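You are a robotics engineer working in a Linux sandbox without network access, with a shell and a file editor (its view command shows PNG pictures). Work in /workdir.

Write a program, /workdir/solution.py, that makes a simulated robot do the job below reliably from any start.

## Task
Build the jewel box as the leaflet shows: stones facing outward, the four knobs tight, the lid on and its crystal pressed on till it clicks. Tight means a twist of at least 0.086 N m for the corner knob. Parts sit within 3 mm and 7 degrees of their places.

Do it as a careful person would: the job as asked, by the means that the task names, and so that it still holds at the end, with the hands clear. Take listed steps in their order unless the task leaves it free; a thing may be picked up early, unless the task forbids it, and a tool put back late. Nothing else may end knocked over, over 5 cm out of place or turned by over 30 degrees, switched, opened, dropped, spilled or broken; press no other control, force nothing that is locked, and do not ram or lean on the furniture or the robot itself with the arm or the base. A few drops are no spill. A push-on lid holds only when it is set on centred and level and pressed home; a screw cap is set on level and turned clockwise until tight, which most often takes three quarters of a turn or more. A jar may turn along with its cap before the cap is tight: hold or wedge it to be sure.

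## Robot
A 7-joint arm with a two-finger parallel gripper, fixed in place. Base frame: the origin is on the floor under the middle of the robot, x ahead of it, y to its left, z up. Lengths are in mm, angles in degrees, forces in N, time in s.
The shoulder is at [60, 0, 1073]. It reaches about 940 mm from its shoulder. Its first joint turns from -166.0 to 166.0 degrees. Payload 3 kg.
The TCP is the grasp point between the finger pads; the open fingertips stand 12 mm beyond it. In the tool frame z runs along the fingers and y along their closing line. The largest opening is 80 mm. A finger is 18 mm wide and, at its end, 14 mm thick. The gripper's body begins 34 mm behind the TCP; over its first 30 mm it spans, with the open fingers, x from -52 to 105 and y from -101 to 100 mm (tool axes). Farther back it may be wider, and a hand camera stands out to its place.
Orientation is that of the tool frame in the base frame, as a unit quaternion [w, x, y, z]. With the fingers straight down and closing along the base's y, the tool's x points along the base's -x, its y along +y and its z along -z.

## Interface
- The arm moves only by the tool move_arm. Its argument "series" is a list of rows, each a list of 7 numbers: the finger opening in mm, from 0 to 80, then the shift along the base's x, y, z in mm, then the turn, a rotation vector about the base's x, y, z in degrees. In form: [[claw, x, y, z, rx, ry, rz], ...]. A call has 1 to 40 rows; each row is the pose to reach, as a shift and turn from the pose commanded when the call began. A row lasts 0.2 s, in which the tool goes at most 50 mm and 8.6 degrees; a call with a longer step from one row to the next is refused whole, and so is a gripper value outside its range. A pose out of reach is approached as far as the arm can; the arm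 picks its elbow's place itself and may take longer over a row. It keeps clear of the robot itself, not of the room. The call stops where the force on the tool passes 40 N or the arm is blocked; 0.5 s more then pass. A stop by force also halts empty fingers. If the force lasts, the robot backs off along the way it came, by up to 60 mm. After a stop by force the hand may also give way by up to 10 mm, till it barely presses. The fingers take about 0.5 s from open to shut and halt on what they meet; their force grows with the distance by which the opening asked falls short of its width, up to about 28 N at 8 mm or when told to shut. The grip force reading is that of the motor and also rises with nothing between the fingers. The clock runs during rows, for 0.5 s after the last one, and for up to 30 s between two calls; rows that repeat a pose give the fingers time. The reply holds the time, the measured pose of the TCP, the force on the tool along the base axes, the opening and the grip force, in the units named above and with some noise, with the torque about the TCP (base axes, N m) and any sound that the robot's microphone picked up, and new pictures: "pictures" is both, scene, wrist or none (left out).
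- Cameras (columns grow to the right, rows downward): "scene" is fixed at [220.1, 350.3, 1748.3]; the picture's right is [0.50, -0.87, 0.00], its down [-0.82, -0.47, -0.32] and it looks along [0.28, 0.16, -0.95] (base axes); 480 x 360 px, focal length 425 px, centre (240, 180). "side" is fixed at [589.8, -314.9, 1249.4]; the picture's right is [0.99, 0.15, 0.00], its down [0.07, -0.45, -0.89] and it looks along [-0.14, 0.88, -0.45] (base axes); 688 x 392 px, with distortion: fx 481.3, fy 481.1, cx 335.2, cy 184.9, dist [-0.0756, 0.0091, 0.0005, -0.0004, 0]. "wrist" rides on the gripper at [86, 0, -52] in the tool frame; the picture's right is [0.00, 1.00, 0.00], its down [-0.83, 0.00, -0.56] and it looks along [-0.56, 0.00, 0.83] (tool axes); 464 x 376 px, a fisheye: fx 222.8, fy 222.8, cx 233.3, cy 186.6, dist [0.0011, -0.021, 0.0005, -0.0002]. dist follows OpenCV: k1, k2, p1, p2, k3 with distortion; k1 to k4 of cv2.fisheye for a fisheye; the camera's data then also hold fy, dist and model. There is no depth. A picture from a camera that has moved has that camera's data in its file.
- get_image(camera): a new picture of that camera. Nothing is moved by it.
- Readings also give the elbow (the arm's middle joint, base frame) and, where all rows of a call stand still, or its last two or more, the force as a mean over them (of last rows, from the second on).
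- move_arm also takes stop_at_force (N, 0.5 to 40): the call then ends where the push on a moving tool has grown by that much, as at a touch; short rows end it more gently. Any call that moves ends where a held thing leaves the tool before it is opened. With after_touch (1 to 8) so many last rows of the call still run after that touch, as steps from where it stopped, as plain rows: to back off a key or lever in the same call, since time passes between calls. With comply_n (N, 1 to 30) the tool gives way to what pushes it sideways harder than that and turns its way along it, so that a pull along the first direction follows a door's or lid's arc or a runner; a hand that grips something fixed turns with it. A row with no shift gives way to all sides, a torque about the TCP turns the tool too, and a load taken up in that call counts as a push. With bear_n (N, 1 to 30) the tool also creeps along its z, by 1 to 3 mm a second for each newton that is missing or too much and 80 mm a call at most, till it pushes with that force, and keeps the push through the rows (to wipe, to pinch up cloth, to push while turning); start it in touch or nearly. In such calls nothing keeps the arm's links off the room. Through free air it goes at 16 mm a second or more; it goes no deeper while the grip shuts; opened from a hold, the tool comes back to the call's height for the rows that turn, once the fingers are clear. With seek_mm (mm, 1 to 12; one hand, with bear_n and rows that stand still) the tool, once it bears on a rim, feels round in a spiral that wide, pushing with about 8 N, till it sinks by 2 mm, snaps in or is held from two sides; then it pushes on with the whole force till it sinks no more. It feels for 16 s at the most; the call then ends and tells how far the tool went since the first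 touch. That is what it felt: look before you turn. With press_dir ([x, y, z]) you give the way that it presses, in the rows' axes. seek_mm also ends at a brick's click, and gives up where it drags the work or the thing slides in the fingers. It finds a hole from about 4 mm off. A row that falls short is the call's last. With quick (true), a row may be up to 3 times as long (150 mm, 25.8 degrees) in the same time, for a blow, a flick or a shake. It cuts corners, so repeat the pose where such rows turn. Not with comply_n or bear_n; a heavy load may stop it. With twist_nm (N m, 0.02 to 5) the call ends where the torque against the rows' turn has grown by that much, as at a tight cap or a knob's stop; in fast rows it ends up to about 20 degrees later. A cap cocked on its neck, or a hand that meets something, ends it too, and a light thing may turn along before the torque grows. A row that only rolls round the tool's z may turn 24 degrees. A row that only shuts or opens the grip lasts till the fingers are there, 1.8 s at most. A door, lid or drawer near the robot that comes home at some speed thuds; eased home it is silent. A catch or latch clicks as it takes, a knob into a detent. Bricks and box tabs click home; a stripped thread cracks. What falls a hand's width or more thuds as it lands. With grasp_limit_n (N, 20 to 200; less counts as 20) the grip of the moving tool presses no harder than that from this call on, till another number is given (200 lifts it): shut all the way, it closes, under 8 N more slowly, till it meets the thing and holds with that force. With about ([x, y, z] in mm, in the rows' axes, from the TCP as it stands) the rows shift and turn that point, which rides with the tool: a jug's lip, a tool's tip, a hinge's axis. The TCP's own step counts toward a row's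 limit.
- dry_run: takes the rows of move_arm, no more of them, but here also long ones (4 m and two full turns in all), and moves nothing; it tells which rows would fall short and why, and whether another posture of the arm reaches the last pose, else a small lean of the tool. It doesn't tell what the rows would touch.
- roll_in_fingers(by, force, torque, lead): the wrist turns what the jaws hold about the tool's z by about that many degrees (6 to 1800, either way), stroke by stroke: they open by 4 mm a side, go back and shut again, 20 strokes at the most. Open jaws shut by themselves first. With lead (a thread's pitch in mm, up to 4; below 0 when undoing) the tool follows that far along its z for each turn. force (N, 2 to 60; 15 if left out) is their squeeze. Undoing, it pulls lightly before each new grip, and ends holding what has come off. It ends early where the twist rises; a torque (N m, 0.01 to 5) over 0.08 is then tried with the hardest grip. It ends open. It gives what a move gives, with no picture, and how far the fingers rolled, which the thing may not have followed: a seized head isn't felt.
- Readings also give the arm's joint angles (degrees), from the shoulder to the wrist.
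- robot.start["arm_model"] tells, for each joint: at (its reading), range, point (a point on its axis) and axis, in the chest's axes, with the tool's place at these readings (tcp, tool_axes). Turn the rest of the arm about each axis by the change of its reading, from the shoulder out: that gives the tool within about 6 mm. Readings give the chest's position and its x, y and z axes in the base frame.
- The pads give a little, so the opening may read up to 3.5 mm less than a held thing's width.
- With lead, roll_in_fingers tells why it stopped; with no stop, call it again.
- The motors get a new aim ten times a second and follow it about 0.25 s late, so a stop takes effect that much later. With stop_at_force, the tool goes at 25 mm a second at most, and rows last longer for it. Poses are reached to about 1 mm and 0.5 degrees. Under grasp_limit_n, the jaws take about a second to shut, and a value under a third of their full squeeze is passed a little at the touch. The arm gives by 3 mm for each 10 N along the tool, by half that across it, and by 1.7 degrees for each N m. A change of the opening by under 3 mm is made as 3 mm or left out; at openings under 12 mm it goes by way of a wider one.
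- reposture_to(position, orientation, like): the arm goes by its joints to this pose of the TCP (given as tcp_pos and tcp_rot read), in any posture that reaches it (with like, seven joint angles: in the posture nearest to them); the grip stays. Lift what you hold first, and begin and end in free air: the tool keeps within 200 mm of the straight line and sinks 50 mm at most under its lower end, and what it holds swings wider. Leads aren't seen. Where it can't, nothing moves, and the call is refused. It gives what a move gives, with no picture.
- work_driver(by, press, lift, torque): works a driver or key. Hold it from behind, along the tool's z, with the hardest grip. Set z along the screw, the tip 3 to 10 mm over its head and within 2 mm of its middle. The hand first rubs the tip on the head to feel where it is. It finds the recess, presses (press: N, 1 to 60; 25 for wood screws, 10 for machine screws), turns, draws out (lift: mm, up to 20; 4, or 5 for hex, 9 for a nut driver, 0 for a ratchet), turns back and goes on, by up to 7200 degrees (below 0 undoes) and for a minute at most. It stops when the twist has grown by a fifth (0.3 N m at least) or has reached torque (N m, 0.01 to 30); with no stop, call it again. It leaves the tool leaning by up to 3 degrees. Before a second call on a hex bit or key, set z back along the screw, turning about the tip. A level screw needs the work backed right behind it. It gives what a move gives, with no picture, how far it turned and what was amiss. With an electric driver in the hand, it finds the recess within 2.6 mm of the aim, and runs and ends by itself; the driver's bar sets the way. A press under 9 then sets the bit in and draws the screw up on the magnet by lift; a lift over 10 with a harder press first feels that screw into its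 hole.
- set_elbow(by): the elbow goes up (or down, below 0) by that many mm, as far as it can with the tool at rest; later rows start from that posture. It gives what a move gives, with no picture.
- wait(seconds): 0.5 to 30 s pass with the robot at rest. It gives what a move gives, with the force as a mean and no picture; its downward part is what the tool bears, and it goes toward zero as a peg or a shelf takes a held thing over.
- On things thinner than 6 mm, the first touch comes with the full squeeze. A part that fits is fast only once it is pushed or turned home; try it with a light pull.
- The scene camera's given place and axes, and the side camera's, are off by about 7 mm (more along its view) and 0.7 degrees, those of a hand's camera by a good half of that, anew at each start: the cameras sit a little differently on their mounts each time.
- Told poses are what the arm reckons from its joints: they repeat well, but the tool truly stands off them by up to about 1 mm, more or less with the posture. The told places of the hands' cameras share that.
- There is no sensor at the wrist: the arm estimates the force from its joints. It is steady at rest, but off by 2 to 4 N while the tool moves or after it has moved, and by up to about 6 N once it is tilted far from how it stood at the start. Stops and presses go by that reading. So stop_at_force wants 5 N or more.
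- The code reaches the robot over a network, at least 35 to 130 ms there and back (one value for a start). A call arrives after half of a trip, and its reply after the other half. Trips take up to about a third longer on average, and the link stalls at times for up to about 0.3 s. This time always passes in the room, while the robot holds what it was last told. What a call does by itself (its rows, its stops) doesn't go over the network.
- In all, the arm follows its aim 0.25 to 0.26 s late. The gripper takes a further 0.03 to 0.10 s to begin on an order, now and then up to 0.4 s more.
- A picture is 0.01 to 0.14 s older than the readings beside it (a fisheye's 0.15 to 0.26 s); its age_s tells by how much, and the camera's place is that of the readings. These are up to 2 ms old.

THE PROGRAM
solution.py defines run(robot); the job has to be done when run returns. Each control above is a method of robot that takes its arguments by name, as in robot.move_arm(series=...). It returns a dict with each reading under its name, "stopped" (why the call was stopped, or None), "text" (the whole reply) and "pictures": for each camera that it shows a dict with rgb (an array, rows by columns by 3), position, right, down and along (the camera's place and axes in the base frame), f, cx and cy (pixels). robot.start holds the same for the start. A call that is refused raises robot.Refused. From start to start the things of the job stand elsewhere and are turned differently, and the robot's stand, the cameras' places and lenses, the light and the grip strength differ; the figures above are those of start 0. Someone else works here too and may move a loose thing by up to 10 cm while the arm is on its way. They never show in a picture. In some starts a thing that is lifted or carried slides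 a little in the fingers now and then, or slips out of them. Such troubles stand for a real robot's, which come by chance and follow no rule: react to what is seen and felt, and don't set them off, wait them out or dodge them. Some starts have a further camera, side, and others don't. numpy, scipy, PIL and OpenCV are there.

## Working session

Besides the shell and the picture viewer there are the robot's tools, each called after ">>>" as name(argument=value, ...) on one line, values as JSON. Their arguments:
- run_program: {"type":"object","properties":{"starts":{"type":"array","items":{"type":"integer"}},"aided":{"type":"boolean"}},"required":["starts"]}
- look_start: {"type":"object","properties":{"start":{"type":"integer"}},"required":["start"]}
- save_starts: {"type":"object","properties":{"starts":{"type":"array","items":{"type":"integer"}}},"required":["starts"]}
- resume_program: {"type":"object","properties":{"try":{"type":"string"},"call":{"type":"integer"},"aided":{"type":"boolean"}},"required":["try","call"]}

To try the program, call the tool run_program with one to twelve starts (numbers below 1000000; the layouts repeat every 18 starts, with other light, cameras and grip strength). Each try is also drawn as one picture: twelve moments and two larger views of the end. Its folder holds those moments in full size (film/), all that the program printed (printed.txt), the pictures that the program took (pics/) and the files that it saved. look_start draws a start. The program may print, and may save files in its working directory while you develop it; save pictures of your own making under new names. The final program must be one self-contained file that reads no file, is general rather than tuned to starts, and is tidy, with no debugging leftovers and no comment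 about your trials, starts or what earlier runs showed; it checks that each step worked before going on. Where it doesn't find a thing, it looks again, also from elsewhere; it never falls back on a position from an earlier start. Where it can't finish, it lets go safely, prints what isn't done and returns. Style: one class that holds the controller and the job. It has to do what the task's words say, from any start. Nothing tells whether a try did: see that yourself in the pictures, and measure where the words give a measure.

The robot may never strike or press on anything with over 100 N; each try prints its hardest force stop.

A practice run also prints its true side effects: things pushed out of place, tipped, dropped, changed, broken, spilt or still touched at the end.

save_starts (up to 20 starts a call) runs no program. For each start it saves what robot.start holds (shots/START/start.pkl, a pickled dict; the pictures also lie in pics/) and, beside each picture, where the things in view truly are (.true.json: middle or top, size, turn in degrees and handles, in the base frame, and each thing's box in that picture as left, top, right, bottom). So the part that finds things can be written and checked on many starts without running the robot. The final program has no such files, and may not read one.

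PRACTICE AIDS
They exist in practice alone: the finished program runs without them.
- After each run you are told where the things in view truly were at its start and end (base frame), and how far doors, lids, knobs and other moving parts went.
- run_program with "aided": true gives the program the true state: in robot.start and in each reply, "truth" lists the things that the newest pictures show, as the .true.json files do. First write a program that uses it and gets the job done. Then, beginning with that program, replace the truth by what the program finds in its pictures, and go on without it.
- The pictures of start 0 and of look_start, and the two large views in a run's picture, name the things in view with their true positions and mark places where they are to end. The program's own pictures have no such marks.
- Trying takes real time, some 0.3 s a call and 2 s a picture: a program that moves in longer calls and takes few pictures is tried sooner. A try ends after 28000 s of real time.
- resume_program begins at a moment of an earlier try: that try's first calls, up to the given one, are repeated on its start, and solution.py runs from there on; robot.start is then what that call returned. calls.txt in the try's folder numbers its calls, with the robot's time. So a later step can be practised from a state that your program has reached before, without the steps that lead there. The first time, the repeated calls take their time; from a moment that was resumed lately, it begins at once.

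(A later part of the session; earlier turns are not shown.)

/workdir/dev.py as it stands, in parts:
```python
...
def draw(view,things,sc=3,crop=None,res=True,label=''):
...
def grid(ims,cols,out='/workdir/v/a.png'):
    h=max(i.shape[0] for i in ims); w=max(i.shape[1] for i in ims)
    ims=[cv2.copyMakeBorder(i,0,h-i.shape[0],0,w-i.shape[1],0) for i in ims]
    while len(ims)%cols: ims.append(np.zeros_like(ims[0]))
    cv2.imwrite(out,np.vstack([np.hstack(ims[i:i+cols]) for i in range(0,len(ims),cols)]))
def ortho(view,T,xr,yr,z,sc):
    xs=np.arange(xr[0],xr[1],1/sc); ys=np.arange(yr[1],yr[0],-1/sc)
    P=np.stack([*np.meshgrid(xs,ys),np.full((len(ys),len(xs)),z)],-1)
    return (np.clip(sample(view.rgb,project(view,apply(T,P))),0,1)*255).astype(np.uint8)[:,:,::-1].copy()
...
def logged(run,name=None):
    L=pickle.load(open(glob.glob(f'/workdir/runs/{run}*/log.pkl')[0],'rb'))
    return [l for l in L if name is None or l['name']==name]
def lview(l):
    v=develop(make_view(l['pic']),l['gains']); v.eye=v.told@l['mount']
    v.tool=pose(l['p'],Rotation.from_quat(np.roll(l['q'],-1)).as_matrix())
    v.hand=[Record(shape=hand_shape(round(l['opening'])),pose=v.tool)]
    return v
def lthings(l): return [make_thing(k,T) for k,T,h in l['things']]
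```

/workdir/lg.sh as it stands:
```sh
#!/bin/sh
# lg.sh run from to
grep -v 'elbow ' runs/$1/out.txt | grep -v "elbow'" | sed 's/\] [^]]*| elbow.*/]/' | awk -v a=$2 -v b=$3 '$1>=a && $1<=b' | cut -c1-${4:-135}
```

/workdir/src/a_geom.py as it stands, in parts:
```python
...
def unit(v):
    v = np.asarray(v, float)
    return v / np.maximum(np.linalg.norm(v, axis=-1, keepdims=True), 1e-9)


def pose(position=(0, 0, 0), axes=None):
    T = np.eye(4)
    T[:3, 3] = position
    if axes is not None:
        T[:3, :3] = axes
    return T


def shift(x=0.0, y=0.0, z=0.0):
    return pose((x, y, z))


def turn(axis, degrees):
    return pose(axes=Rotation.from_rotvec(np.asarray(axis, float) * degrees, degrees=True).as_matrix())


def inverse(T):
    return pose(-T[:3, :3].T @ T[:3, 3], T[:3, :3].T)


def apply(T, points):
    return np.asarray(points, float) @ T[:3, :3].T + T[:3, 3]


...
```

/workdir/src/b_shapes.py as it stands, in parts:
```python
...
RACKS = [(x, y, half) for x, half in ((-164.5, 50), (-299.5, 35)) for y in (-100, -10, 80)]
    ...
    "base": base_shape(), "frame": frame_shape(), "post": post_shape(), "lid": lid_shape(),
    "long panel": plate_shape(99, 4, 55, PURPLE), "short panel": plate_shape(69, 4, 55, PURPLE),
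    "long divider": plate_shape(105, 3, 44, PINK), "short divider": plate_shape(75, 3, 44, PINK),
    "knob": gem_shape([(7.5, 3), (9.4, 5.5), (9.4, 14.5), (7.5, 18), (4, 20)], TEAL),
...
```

```bash
cd /workdir && ./lg.sh 017_start8 70 160; echo; ./lg.sh 017_start13 50 330; echo; ./lg.sh 017_start13 1320 1460;echo; ./lg.sh 017_start13 1550 1610
```

```text
  86 seen post True 0.83 moved 0 [-1.2 -0.   0. ] yaw -2.7 tilt 0/0 
  86 plan 1.17 
  88 pre 0.83 1.00 [ 0.9 -0.4  1.6] 
  93 !! stopped in row 6: the held thing left the tool; the commanded pose is now the measured one None [305.9 364.8 858.8] [0.8 0.4 0.
  93 SETBACK the post slipped out of the fingers [305.9 364.8 858.8] [ 61.3   6.   -5.1 149.1   0.8  24.8  72.3] 0, -290.0] | chest pos
  96 == post:0 t 138 
 106 seen post True 0.82 moved 1 [-1.4 -0.1  0. ] yaw -0.6 tilt 0/0 
 106 plan 1.20 
 114 pre 0.83 1.00 [ 1.1 -0.2  0.3] 
 120 !! stopped in row 6: the held thing left the tool; the commanded pose is now the measured one None [305.6 365.5 853.9] [-1.8  1.4 
 120 SETBACK the post slipped out of the fingers [305.6 365.5 853.9] [ 40.4   7.1  15.  148.9  -3.8  24.5  76.1] 0, -320.0] | chest pos
 123 == post:0 t 160 
 132 seen post True 0.82 moved 1 [-0.8 -0.7  0. ] yaw -1.3 tilt 0/0 
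 132 plan 1.26 
 143 pre 0.84 1.00 [ 0.6 -0.1  0.4] 
 154 grip 0.00 0.87 0.87  TRUE [-0.4 -1.  -0.2] yaw -0.2 tilt 0/0
 154 base 0.93 0.78 0.62 [-0.2  0.1 -0. ] 

  83 seen post True 0.81 moved 16 [-1.1  0.2  0.4] yaw -0.1 tilt 0/0 
  83 == post:0 t 116 
  98 seen post True 0.79 moved 1 [-0.9  0.4  0.4] yaw -0.2 tilt 0/0 
  98 plan 0.87 
 100 pre 0.89 1.00 [-0.8 -0.5  0.2] 
 112 grip 0.00 0.94 0.94  TRUE [-1.1  0.5  0.6] yaw 0.4 tilt 0/0
 112 base 0.95 0.81 0.61 [-0.3  0.5  0.1] 
 119 lower 0.40 [-0.4  0.  -0.1] [ 0.  -0.4 -0.2]  TRUE [-1.5  0.9  0.3] yaw 0.0 tilt 0/0
 130 base 0.89 0.70 0.60 [ 0.  -0.1 -0. ] 
 130 verify True 0.52 [ 0.2 -0.5  0.9 -0.1 -0.3 -1. ] 
 130 == post:1 t 165 
 141 seen post True 0.78 moved 1 [-1.3 -0.4  0.4] yaw -0.8 tilt 0/0 
 141 plan 0.23 
 143 pre 0.91 1.00 [0.5 0.6 0.2] 
 153 grip 0.00 0.92 0.92  TRUE [-1.   0.7  0.4] yaw -0.0 tilt 0/1
 153 base 0.88 0.74 0.61 [ 0.1 -0.4 -0. ] 
 160 lower 0.44 [0.1 0.1 0.1] [-0.9  0.9  0.2]  TRUE [-1.3  0.7  0.3] yaw 0.2 tilt 0/0
 172 base 0.88 0.70 0.58 [-0.1  0.1 -0.1] 
 172 verify True 0.75 [-0.6 -0.1  1.3  0.1  0.6  0.7] 
 172 == post:2 t 214 
 187 seen post True 0.78 moved 0 [-1.2 -0.1  0.4] yaw 0.2 tilt 0/0 
 187 plan 0.20 
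 195 pre 0.82 1.00 [ 0.3  1.2 -0. ] 
 200 !! stopped in row 7: the held thing left the tool; the commanded pose is now the measured one None [274.4 712.  853.2] [ 0.7  0.4 
 200 SETBACK the post slipped out of the fingers [274.4 712.  853.2] [ 84.7  50.9 -16.   75.5  15.1  55.5  -6.2]  -220.0] | chest posit
 204 == post:2 t 239 
 221 seen post True 0.82 moved 30 [-1.6 -0.7  2.1] yaw -1.6 tilt 90/90 
 221 regrasp 30.71 90.08 0 
 224 pre 0.85 1.00 [-0.5  0.1 -0.4] 
 262 seen post True 0.91 moved 1 [-1.2 -0.3  0.4] yaw -53.5 tilt 90/90 
 262 regrasp 33.99 90.00 0 
 267 pre 0.90 0.97 [ 0.4  0.6 -0.1] 
 297 seen post True 0.83 moved 1 [-1.2 -0.3  0.4] yaw 88.4 tilt 90/90 
 297 regrasp 28.43 90.00 0 
 305 pre 0.83 1.00 [-0.6 -0.  -0.2] 

1321 base 0.66 0.60 0.47 [-0.2  0.1  0.2] 
1321 verify True 0.68 [ 0.1  0.3  2.2  0.  -0.2  0. ] 
1321 == knob:14 t 1673 
1335 seen knob True 0.75 moved 1 at [486.6 505.7 749.8] tilt 90 
1335 regrasp 26.44 90.00 0 
1339 pre 0.82 1.00 [ 0.3  0.2 -0.4] 
1342 SETBACK the fingers did not close properly on the knob [487.1 506.2 754.2] [58.1 47.4 -8.8 98.  11.2 35.6 -0.5] 5.6, -0.5]
1345 == knob:14 t 1690 
1363 seen knob True 0.74 moved 1 at [487.1 505.1 749.1] tilt 90 
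1363 regrasp 29.10 90.00 0 
1372 pre 0.85 1.00 [1.1 1.5 0.1] 
1375 SETBACK the fingers did not close properly on the knob [489.  508.1 754.2] [ 55.7  47.5  -6.3  97.5   8.3  35.3 -13.3] .3, -13.3]
1378 == knob:14 t 1712 
1395 seen knob True 0.76 moved 1 at [487.7 504.9 749.6] tilt 90 
1395 regrasp 28.09 90.00 0 
1404 pre 0.81 1.00 [ 0.4  0.5 -0.3] 
1408 SETBACK the fingers did not close properly on the knob [491.1 507.7 753.4] [56.6 47.8 -7.5 97.1  9.7 35.8  1.6] 35.8, 1.6]
1411 == knob:14 t 1734 
1429 seen knob True 0.75 moved 1 at [488.5 503.8 749.9] tilt 90 
1429 regrasp 27.95 90.00 0 
1438 pre 0.74 1.00 [ 0.3  0.5 -0.2] 

1551 seen lid True 0.85 moved 1 [-0.7  0.2  0.4] yaw 0.2 tilt 0/0 
1551 plan 6.45 
1558 pre 0.93 0.99 [-0.4  0.2 -0.1] 
1563 !! stopped in row 4: the held thing left the tool; the commanded pose is now the measured one None [381.1 203.6 805.1] [ 0.3  0.1 
1563 SETBACK the lid slipped out of the fingers [381.1 203.6 805.1] [   5.    10.6   23.   158.1  -18.5   13.1 -114.8] t position: [0.0
1566 == lid:15 t 1904 
1578 seen lid True 0.85 moved 1 [-0.2 -0.1  0.4] yaw 0.3 tilt 0/0 
1578 plan 6.44 
1585 pre 0.93 0.99 [-0.7  0.6 -0.3] 
1596 grip 1.00 0.67 0.67  TRUE [-0.9  0.3  2.1] yaw -2.6 tilt 0/0
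1596 base 0.75 0.64 0.59 [ 0.6 -0.2 -0.3] 
1601 lower 0.30 [-0.   0.3  0.1] [ 1.   0.1 -0.3]  TRUE [-0.8 -0.1  1.2] yaw -0.6 tilt 0/0
```

```bash
cd /workdir && grep -h -E 'lower|seek|probe|route|FINDBASE|regrasp|shut in|STOCK' runs/017_start{16,17}/out.txt | cut -c1-110 | awk '!($2=="lower" && $3<1.2 && $3>-1.2)'; echo; for s in 2 7 8 13 16 17; do echo $s: $(grep -h ' grip ' runs/017_start$s/out.txt | awk '{printf "%d ", $3}'); echo $s: $(grep -h ' lower ' runs/017_start$s/out.txt | awk '{printf "%.0f ", $3}'); echo $s: $(grep -h ' verify ' runs/017_start$s/out.txt | awk '{printf "%s ", $4}'); done
```

```text
 569 regrasp 7.10 0.00 0 
 627 lower 5.87 [-0.2 -0.4 -0.1] [-0.1  0.2  2. ]  TRUE at [472.6 453.2 841.5] tilt 0
 687 lower 6.37 [ 0.1  0.3 -0.1] [ 0.5 -0.3  4.1]  TRUE [-0.7  0.4 -0.1] yaw -73.1 tilt 0/0
 736 lower 5.67 [-0.3 -0.1  0.1] [-0.3  0.1  1.7]  TRUE [-0.5  0.3 -0.7] yaw 134.3 tilt 0/0
 781 lower 5.83 [-0.1 -0.2 -0.2] [0.7 1.2 2.6]  TRUE [-0.   0.8 -0.4] yaw -56.0 tilt 0/0
 791 route -4 24.00 
 877 lower 1.59 [ 0.   0.2 -0.1] [2.2 0.7 2.2]  TRUE at [404.2 458.4 855. ] tilt 0
 631 lower 6.01 [ 0.1 -0.3  0.1] [ 0.3 -0.1  0.8]  TRUE [ 0.1 -0.8 -0.2] yaw -115.2 tilt 0/0
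 687 lower 5.93 [ 0.  -0.   0.2] [-0.1 -0.4  0.1]  TRUE at [332.2 587.9 841.7] tilt 0
 724 regrasp 10.68 150.00 47.00 
 774 lower 5.80 [ 0.2 -0.2  0.1] [-0.2 -0.8  1. ]  TRUE [ 0.5 -0.9 -0.2] yaw 95.7 tilt 0/0
 804 regrasp 13.60 90.00 -76.00 
 858 lower 5.80 [ 0.3 -0.   0.2] [-1.   0.3  0.8]  TRUE [-0.1 -0.5 -0.2] yaw -96.3 tilt 0/0
 956 lower 1.64 [ 0.7 -0.2  0.2] [ 0.3 -1.   2. ]  TRUE at [343.  519.  855.3] tilt 0

2: 0 0 0 0 21 20 11 21
2: 1 0 0 1 0 0 1 1
2: 0.52 0.76 0.69 0.70 0.60 0.35 0.40 0.32 0.35 0.21 0.23
7: 0 0 0 0 6 8 0
7: 0 1 0 1 0 0 70 48 26 15 15
7: 0.47 0.73 0.67 0.68 0.60 0.26 0.23 0.03 0.02
8: 0 0 0 0 21 21
8: 0 0 0 0 0 1
8: 0.48 0.79 0.65 0.70 0.55 0.28 0.32
13: 0 0 0 0 21 21 10 21 8 21 3 21 13 0 0 0 0 0 1 0
13: 0 0 0 0 0 0 0 0 -0 -0 -0 21 19 20 -1 1 6 6 6 6 0 2
13: 0.52 0.75 0.66 0.68 0.62 0.46 0.30 0.45 0.29 0.35 0.30 0.35 0.29 0.34 0.30 0.35 0.96 0.91 0.83 0.63 0.61 0.68 0.67 0.77 0.79
16: 0 0 0 0 18 2 0 20 2 3 0 0 0 0 0 0 0
16: 0 0 0 0 0 0 0 0 0 1 0 6 6 6 6 -1 2
16: 0.62 0.82 0.70 0.70 0.87 0.66 0.64 0.66 0.94 0.91 0.89 0.79 0.69 0.75 0.73 0.90 0.70
17: 0 0 0 0 21 21 3 21 3 5 0 0 0 0 0 0 0
17: 0 0 1 0 0 1 0 1 0 1 0 6 6 6 6 -0 2
17: 0.47 0.75 0.70 0.66 0.72 0.48 0.30 0.35 0.31 0.37 0.91 0.91 0.87 0.75 0.64 0.68 0.62 0.82 0.83
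```

```bash
cd /workdir && ./lg.sh 017_start13 305 570 100 | grep -E 'seen|regrasp|==|plan'; ./lg.sh 017_start13 1430 1550 100| grep -E 'seen|regrasp|==|plan'; ./lg.sh 017_start7 0 330 100| grep -E 'seen|regrasp|==|plan|shut'; cat t13.py; cat > t20.py <<'E'
from dev import *
L=logged('017_start13')
ims=[]
for l in L:
    if round(l['time']) in (224,267,305,1339):
        v=lview(l); th=lthings(l); ims.append(draw(v,th,sc=1.2,label=str(l['time'])))
grid(ims,2)
E
python t20.py
```

```text
 336 seen post True 0.85 moved 0 [-0.6 -0.1  0.4] yaw 84.4 tilt 90/90 
 336 regrasp 5.02 90.00 90.00 
 374 seen post True 0.70 moved 1 [-0.5  0.4  0.4] yaw -0.4 tilt 0/0 
 374 plan 0.20 
 406 == post:3 t 461 
 423 seen post True 0.85 moved 1 [-0.9  0.1  0.4] yaw 118.7 tilt 90/90 
 423 regrasp 7.39 90.00 -90.00 
 459 seen post True 0.71 moved 0 [-0.9  0.9  0.4] yaw -1.7 tilt 0/0 
 459 plan 0.20 
 492 == long panel:4 t 555 
 503 seen long panel True 0.90 moved 1 [-0.7 -0.2 -0.1] yaw 0.1 tilt 0/0 
 503 plan 0.35 
 537 == long panel:5 t 609 
 548 seen long panel True 0.87 moved 0 [-1.4 -1.  -0.1] yaw 0.1 tilt 0/0 
 548 plan 4.01 
1466 seen knob True 0.79 moved 1 at [128.8 459.1 757.9] tilt 90 
1466 regrasp 15.81 90.00 76.00 
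1504 seen knob True 0.84 moved 3 at [168.7 439.  759.1] tilt 0 
1504 plan 3.00 
1538 == lid:15 t 1880 
  54 seen base True 0.77 moved 2 [-4.4 -0.1 -0.2] yaw -0.1 tilt 0/0 
  54 == post:0 t 103 
  93 seen post True 0.79 moved 2 [-0.1  0.4  0.1] yaw -0.3 tilt 0/0 
  93 plan 0.20 
 125 == post:1 t 170 
 136 seen post True 0.81 moved 1 [-0.5 -0.5  0.1] yaw -0.2 tilt 0/0 
 136 plan 0.20 
 167 == post:2 t 223 
 179 seen post True 0.87 moved 2 [-0.7  0.7  0.1] yaw -72.3 tilt 90/90 
 179 regrasp 31.21 90.00 0 
 218 seen post True 0.87 moved 0 [0.1 0.4 0.1] yaw 106.9 tilt 90/90 
 218 regrasp 6.68 90.00 -90.00 
 256 seen post True 0.78 moved 0 [-0.4  0.3  0.1] yaw 0.1 tilt 0/0 
 256 plan 0.20 
 285 == post:3 t 341 
 298 seen post True 0.77 moved 26 [-0.4 -0.4  0.1] yaw 0.9 tilt 0/0 
 298 plan 0.20 
 330 == long panel:4 t 386 
from dev import *
class B(Builder):
    def note(s,*w): s.w=w
def truth_pose(u,kind,mat,s):
    T=flat(*u['centre'],u['yaw'])
    if u['tilt']>20:
        loc=apply(inverse(mat.pose),u['centre'])[:2]/MAT_SIZE; k=np.abs(loc).argmax()
        T=flat(*u['centre'],bearing(mat.pose[:3,k]*np.sign(loc[k]))+{5:-8,7:-33,13:-6,14:15}.get(s,0))@turn(Y,u['tilt'])
    return T@shift(*-SHAPES[kind].middle)
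def setup(s):
    st=pickle.load(open(f'shots/{s}/start.pkl','rb')); b=B(Record(start=st)); b.mat=make_thing('mat',true_mat(s))
    v=[develop(make_view(st['pictures']['scene']),np.ones(3))]; b.leaflet=find_leaflet(v,b.mat); b.leaflet.pose=shift(*b.mat.pose[:3,1]*10*(s==13))@b.leaflet.pose
    b.parts=[make_thing(k,truth_pose(u,k,b.mat,s)) for u in truth0(s) for k in [KIND.get(u['name'],u['name'])]]
    b.base=[p for p in b.parts if p.kind=='base'][0]; return b
if __name__=='__main__':
  for s in map(int,sys.argv[1:]):
    b=setup(s); out=[]; t0=time.time()
    def sim(p,plan):
        p.pose=plan[1]@inverse(plan[0])@p.pose; t=tilt(p)
        if p.kind in GEMS: p.pose=rested(p.kind,p.pose,b.mat) if t<40 or t>70 else aligned(p.pose,Z,unit(p.pose[:3,2]*[1,1,0]))
        elif p.kind=='post' and t>150: p.pose=p.pose@shift(z=56)@turn(X,180)
    for p in b.loose:
        if p.kind in ('post','lid',*GEMS) and distance(p.pose,b.base.pose)<180 and b.shut_in(p):
            plan=b.plan_regrasp(p); out.append('SHUT %s %.0f'%(p.kind,b.w[1]))
            if plan: sim(p,plan)
    for kind,seat in STEPS:
        c=[p for p in b.parts if p.kind==kind and p.seat is None]
        if not c: continue
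        p=min(c,key=lambda p:(tilt(p)>20,distance(p.pose,b.base.pose))); o=''
        for n in range(6):
            plan=b.plan_install(p,b.base.pose@seat) if tilt(p)<20 else None
            if plan: 
                if b.w[1]>8 or o: o+=' ok %.0f'%b.w[1]
                break
            plan=b.plan_regrasp(p); o+=' R(%.0f) %.0f'%(tilt(p),b.w[1])
            if not plan: break
            p.pose=plan[1]@inverse(plan[0])@p.pose; t=tilt(p)
            if kind in GEMS: p.pose=rested(kind,p.pose,b.mat) if t<40 or t>70 else aligned(p.pose,Z,unit(p.pose[:3,2]*[1,1,0]))
            elif kind=='post' and t>150: p.pose=p.pose@shift(z=56)@turn(X,180)
        if o: out.append(kind+o)
        p.seat=seat; p.pose=b.base.pose@seat
    print(s,'; '.join(out),'| %.0fs'%(time.time()-t0),flush=True)
```

View /workdir/v/a.png

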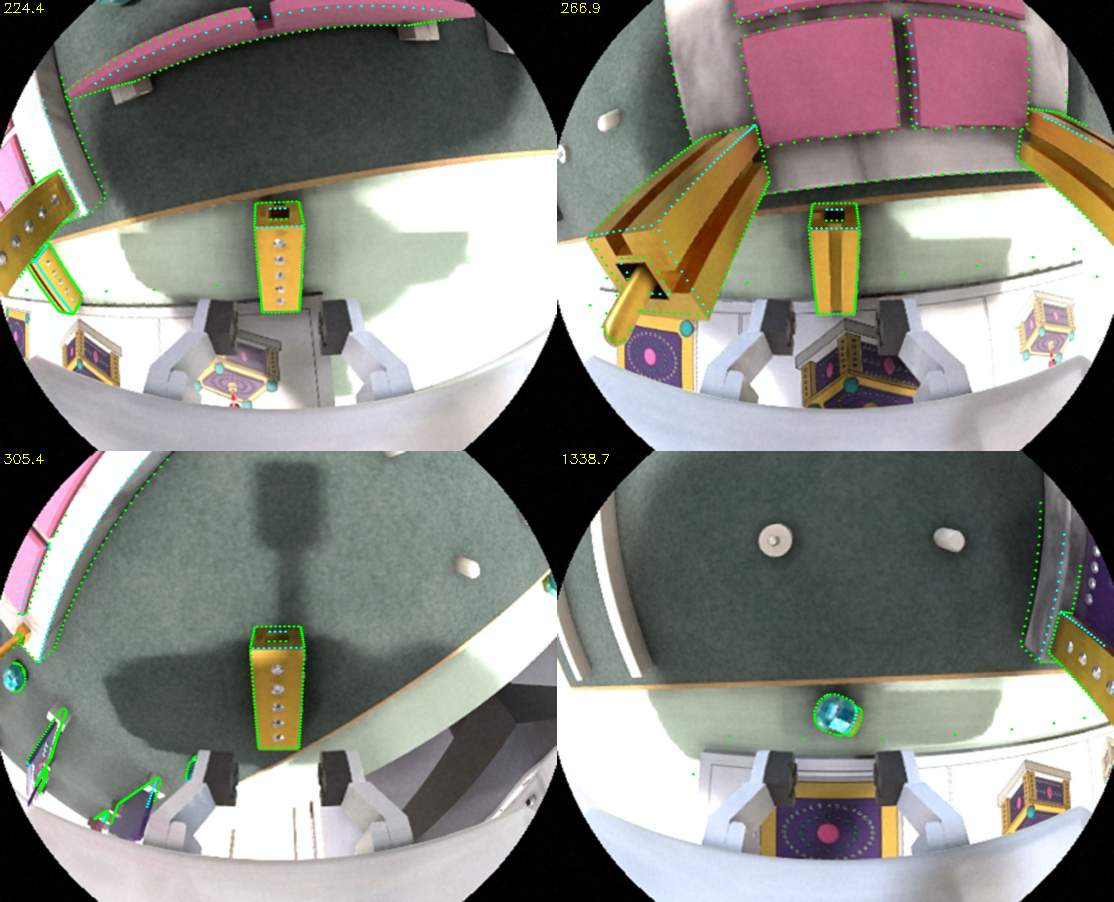

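```bash
cd /workdir && cat > t20.py <<'E'
from dev import *
ims=[]
for run in ('017_start16','017_start17'):
  L=logged(run); c=[]
  for l in L:
    if l['name'].split(':')[0] in ('short divider','long divider','short panel','frame'):
        eye=np.array(l['pic']['position'])
        for x,y,h in RACKS:
          R=l['mat']@shift(x,y)
          if any(np.linalg.norm(T[:3,3]-R[:3,3])<30 for k,T,_ in l['things']): continue
          for e in (-h,h):
            p=apply(R,(e,0,13)); d=np.linalg.norm(eye-p)
            if unit(p-eye)@l['pic']['along']>0.75: c.append((d,id(l),l,R@shift(e),h))
  c.sort(key=lambda a:a[0])
  for d,_,l,R,h in c[:4]:
    v=lview(l); im=ortho(v,R,(-20,20),(-20,20),13,8); im=np.clip(im*1.3,0,255).astype(np.uint8)
    for k in range(-15,16,5): cv2.circle(im,(160+8*k,160),1,(0,0,255),-1); cv2.circle(im,(160,160+8*k),1,(0,0,255),-1)
    cv2.putText(im,'%s h%d'%(apply(inverse(R),v.eye[:3,3]).round(),h),(3,12),0,.45,(0,255,255),1); ims.append(im)
L=logged('017_start16')
for name in ('long divider:8','short divider:9'):
  for l in [l for l in L if l['name']==name][:3]:
    t=[t for t in lthings(l) if t.kind==name[:-2]][0]; v=lview(l)
    if abs(apply(inverse(t.pose),v.eye[:3,3])[1])>50: ims.append(ortho(v,t.pose@turn(X,90),(-58,58),(-10,55),0,2.75))
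grid(ims,4)
E
python t20.py
```

```text
(no output)
```

View /workdir/v/a.png

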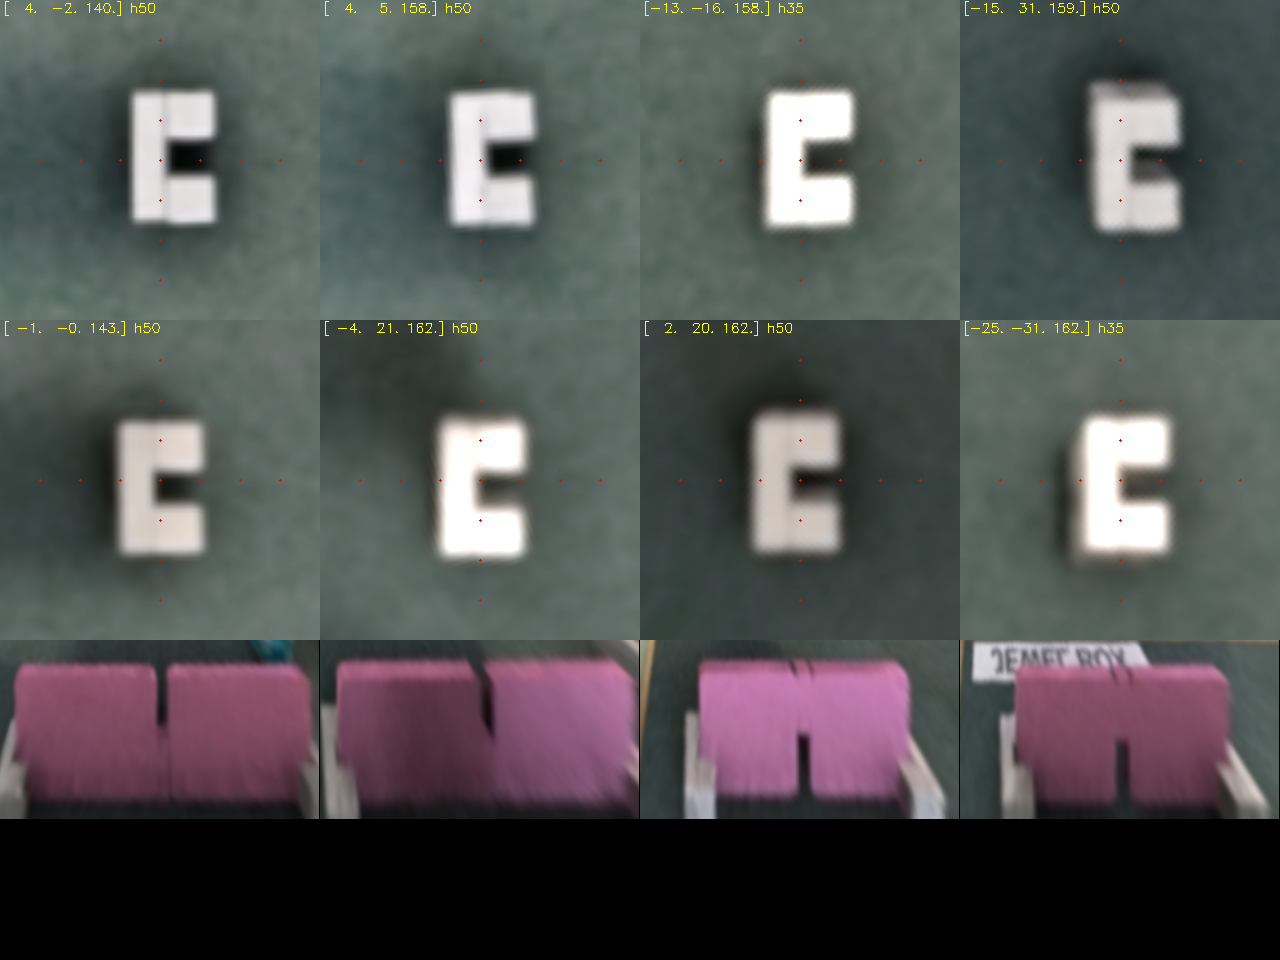

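```bash
cd /workdir && grep -h -B3 ' probe ' runs/017*/out.txt | grep -E 'probe|lower' | cut -c1-120
```

```text
 947 lower 21.00 [-0.7  0.4 -0.1] [-0.1  1.   0.3]  TRUE [-1.1  0.7 20.9] yaw -0.0 tilt 0/0
 966 lower 19.00 [ 0.4 -1.1  0.6] [0.7 1.3 0. ]  TRUE [-2.   0.9 18.9] yaw 0.7 tilt 0/1
 974 probe 0.57 
 546 lower 15.21 [-0.8  1.5  3.3] [-1.6 -1.3  0.1]  TRUE [  8.2  -6.3 -12.9] yaw 179.1 tilt 24/45
 554 probe 35.41 
```

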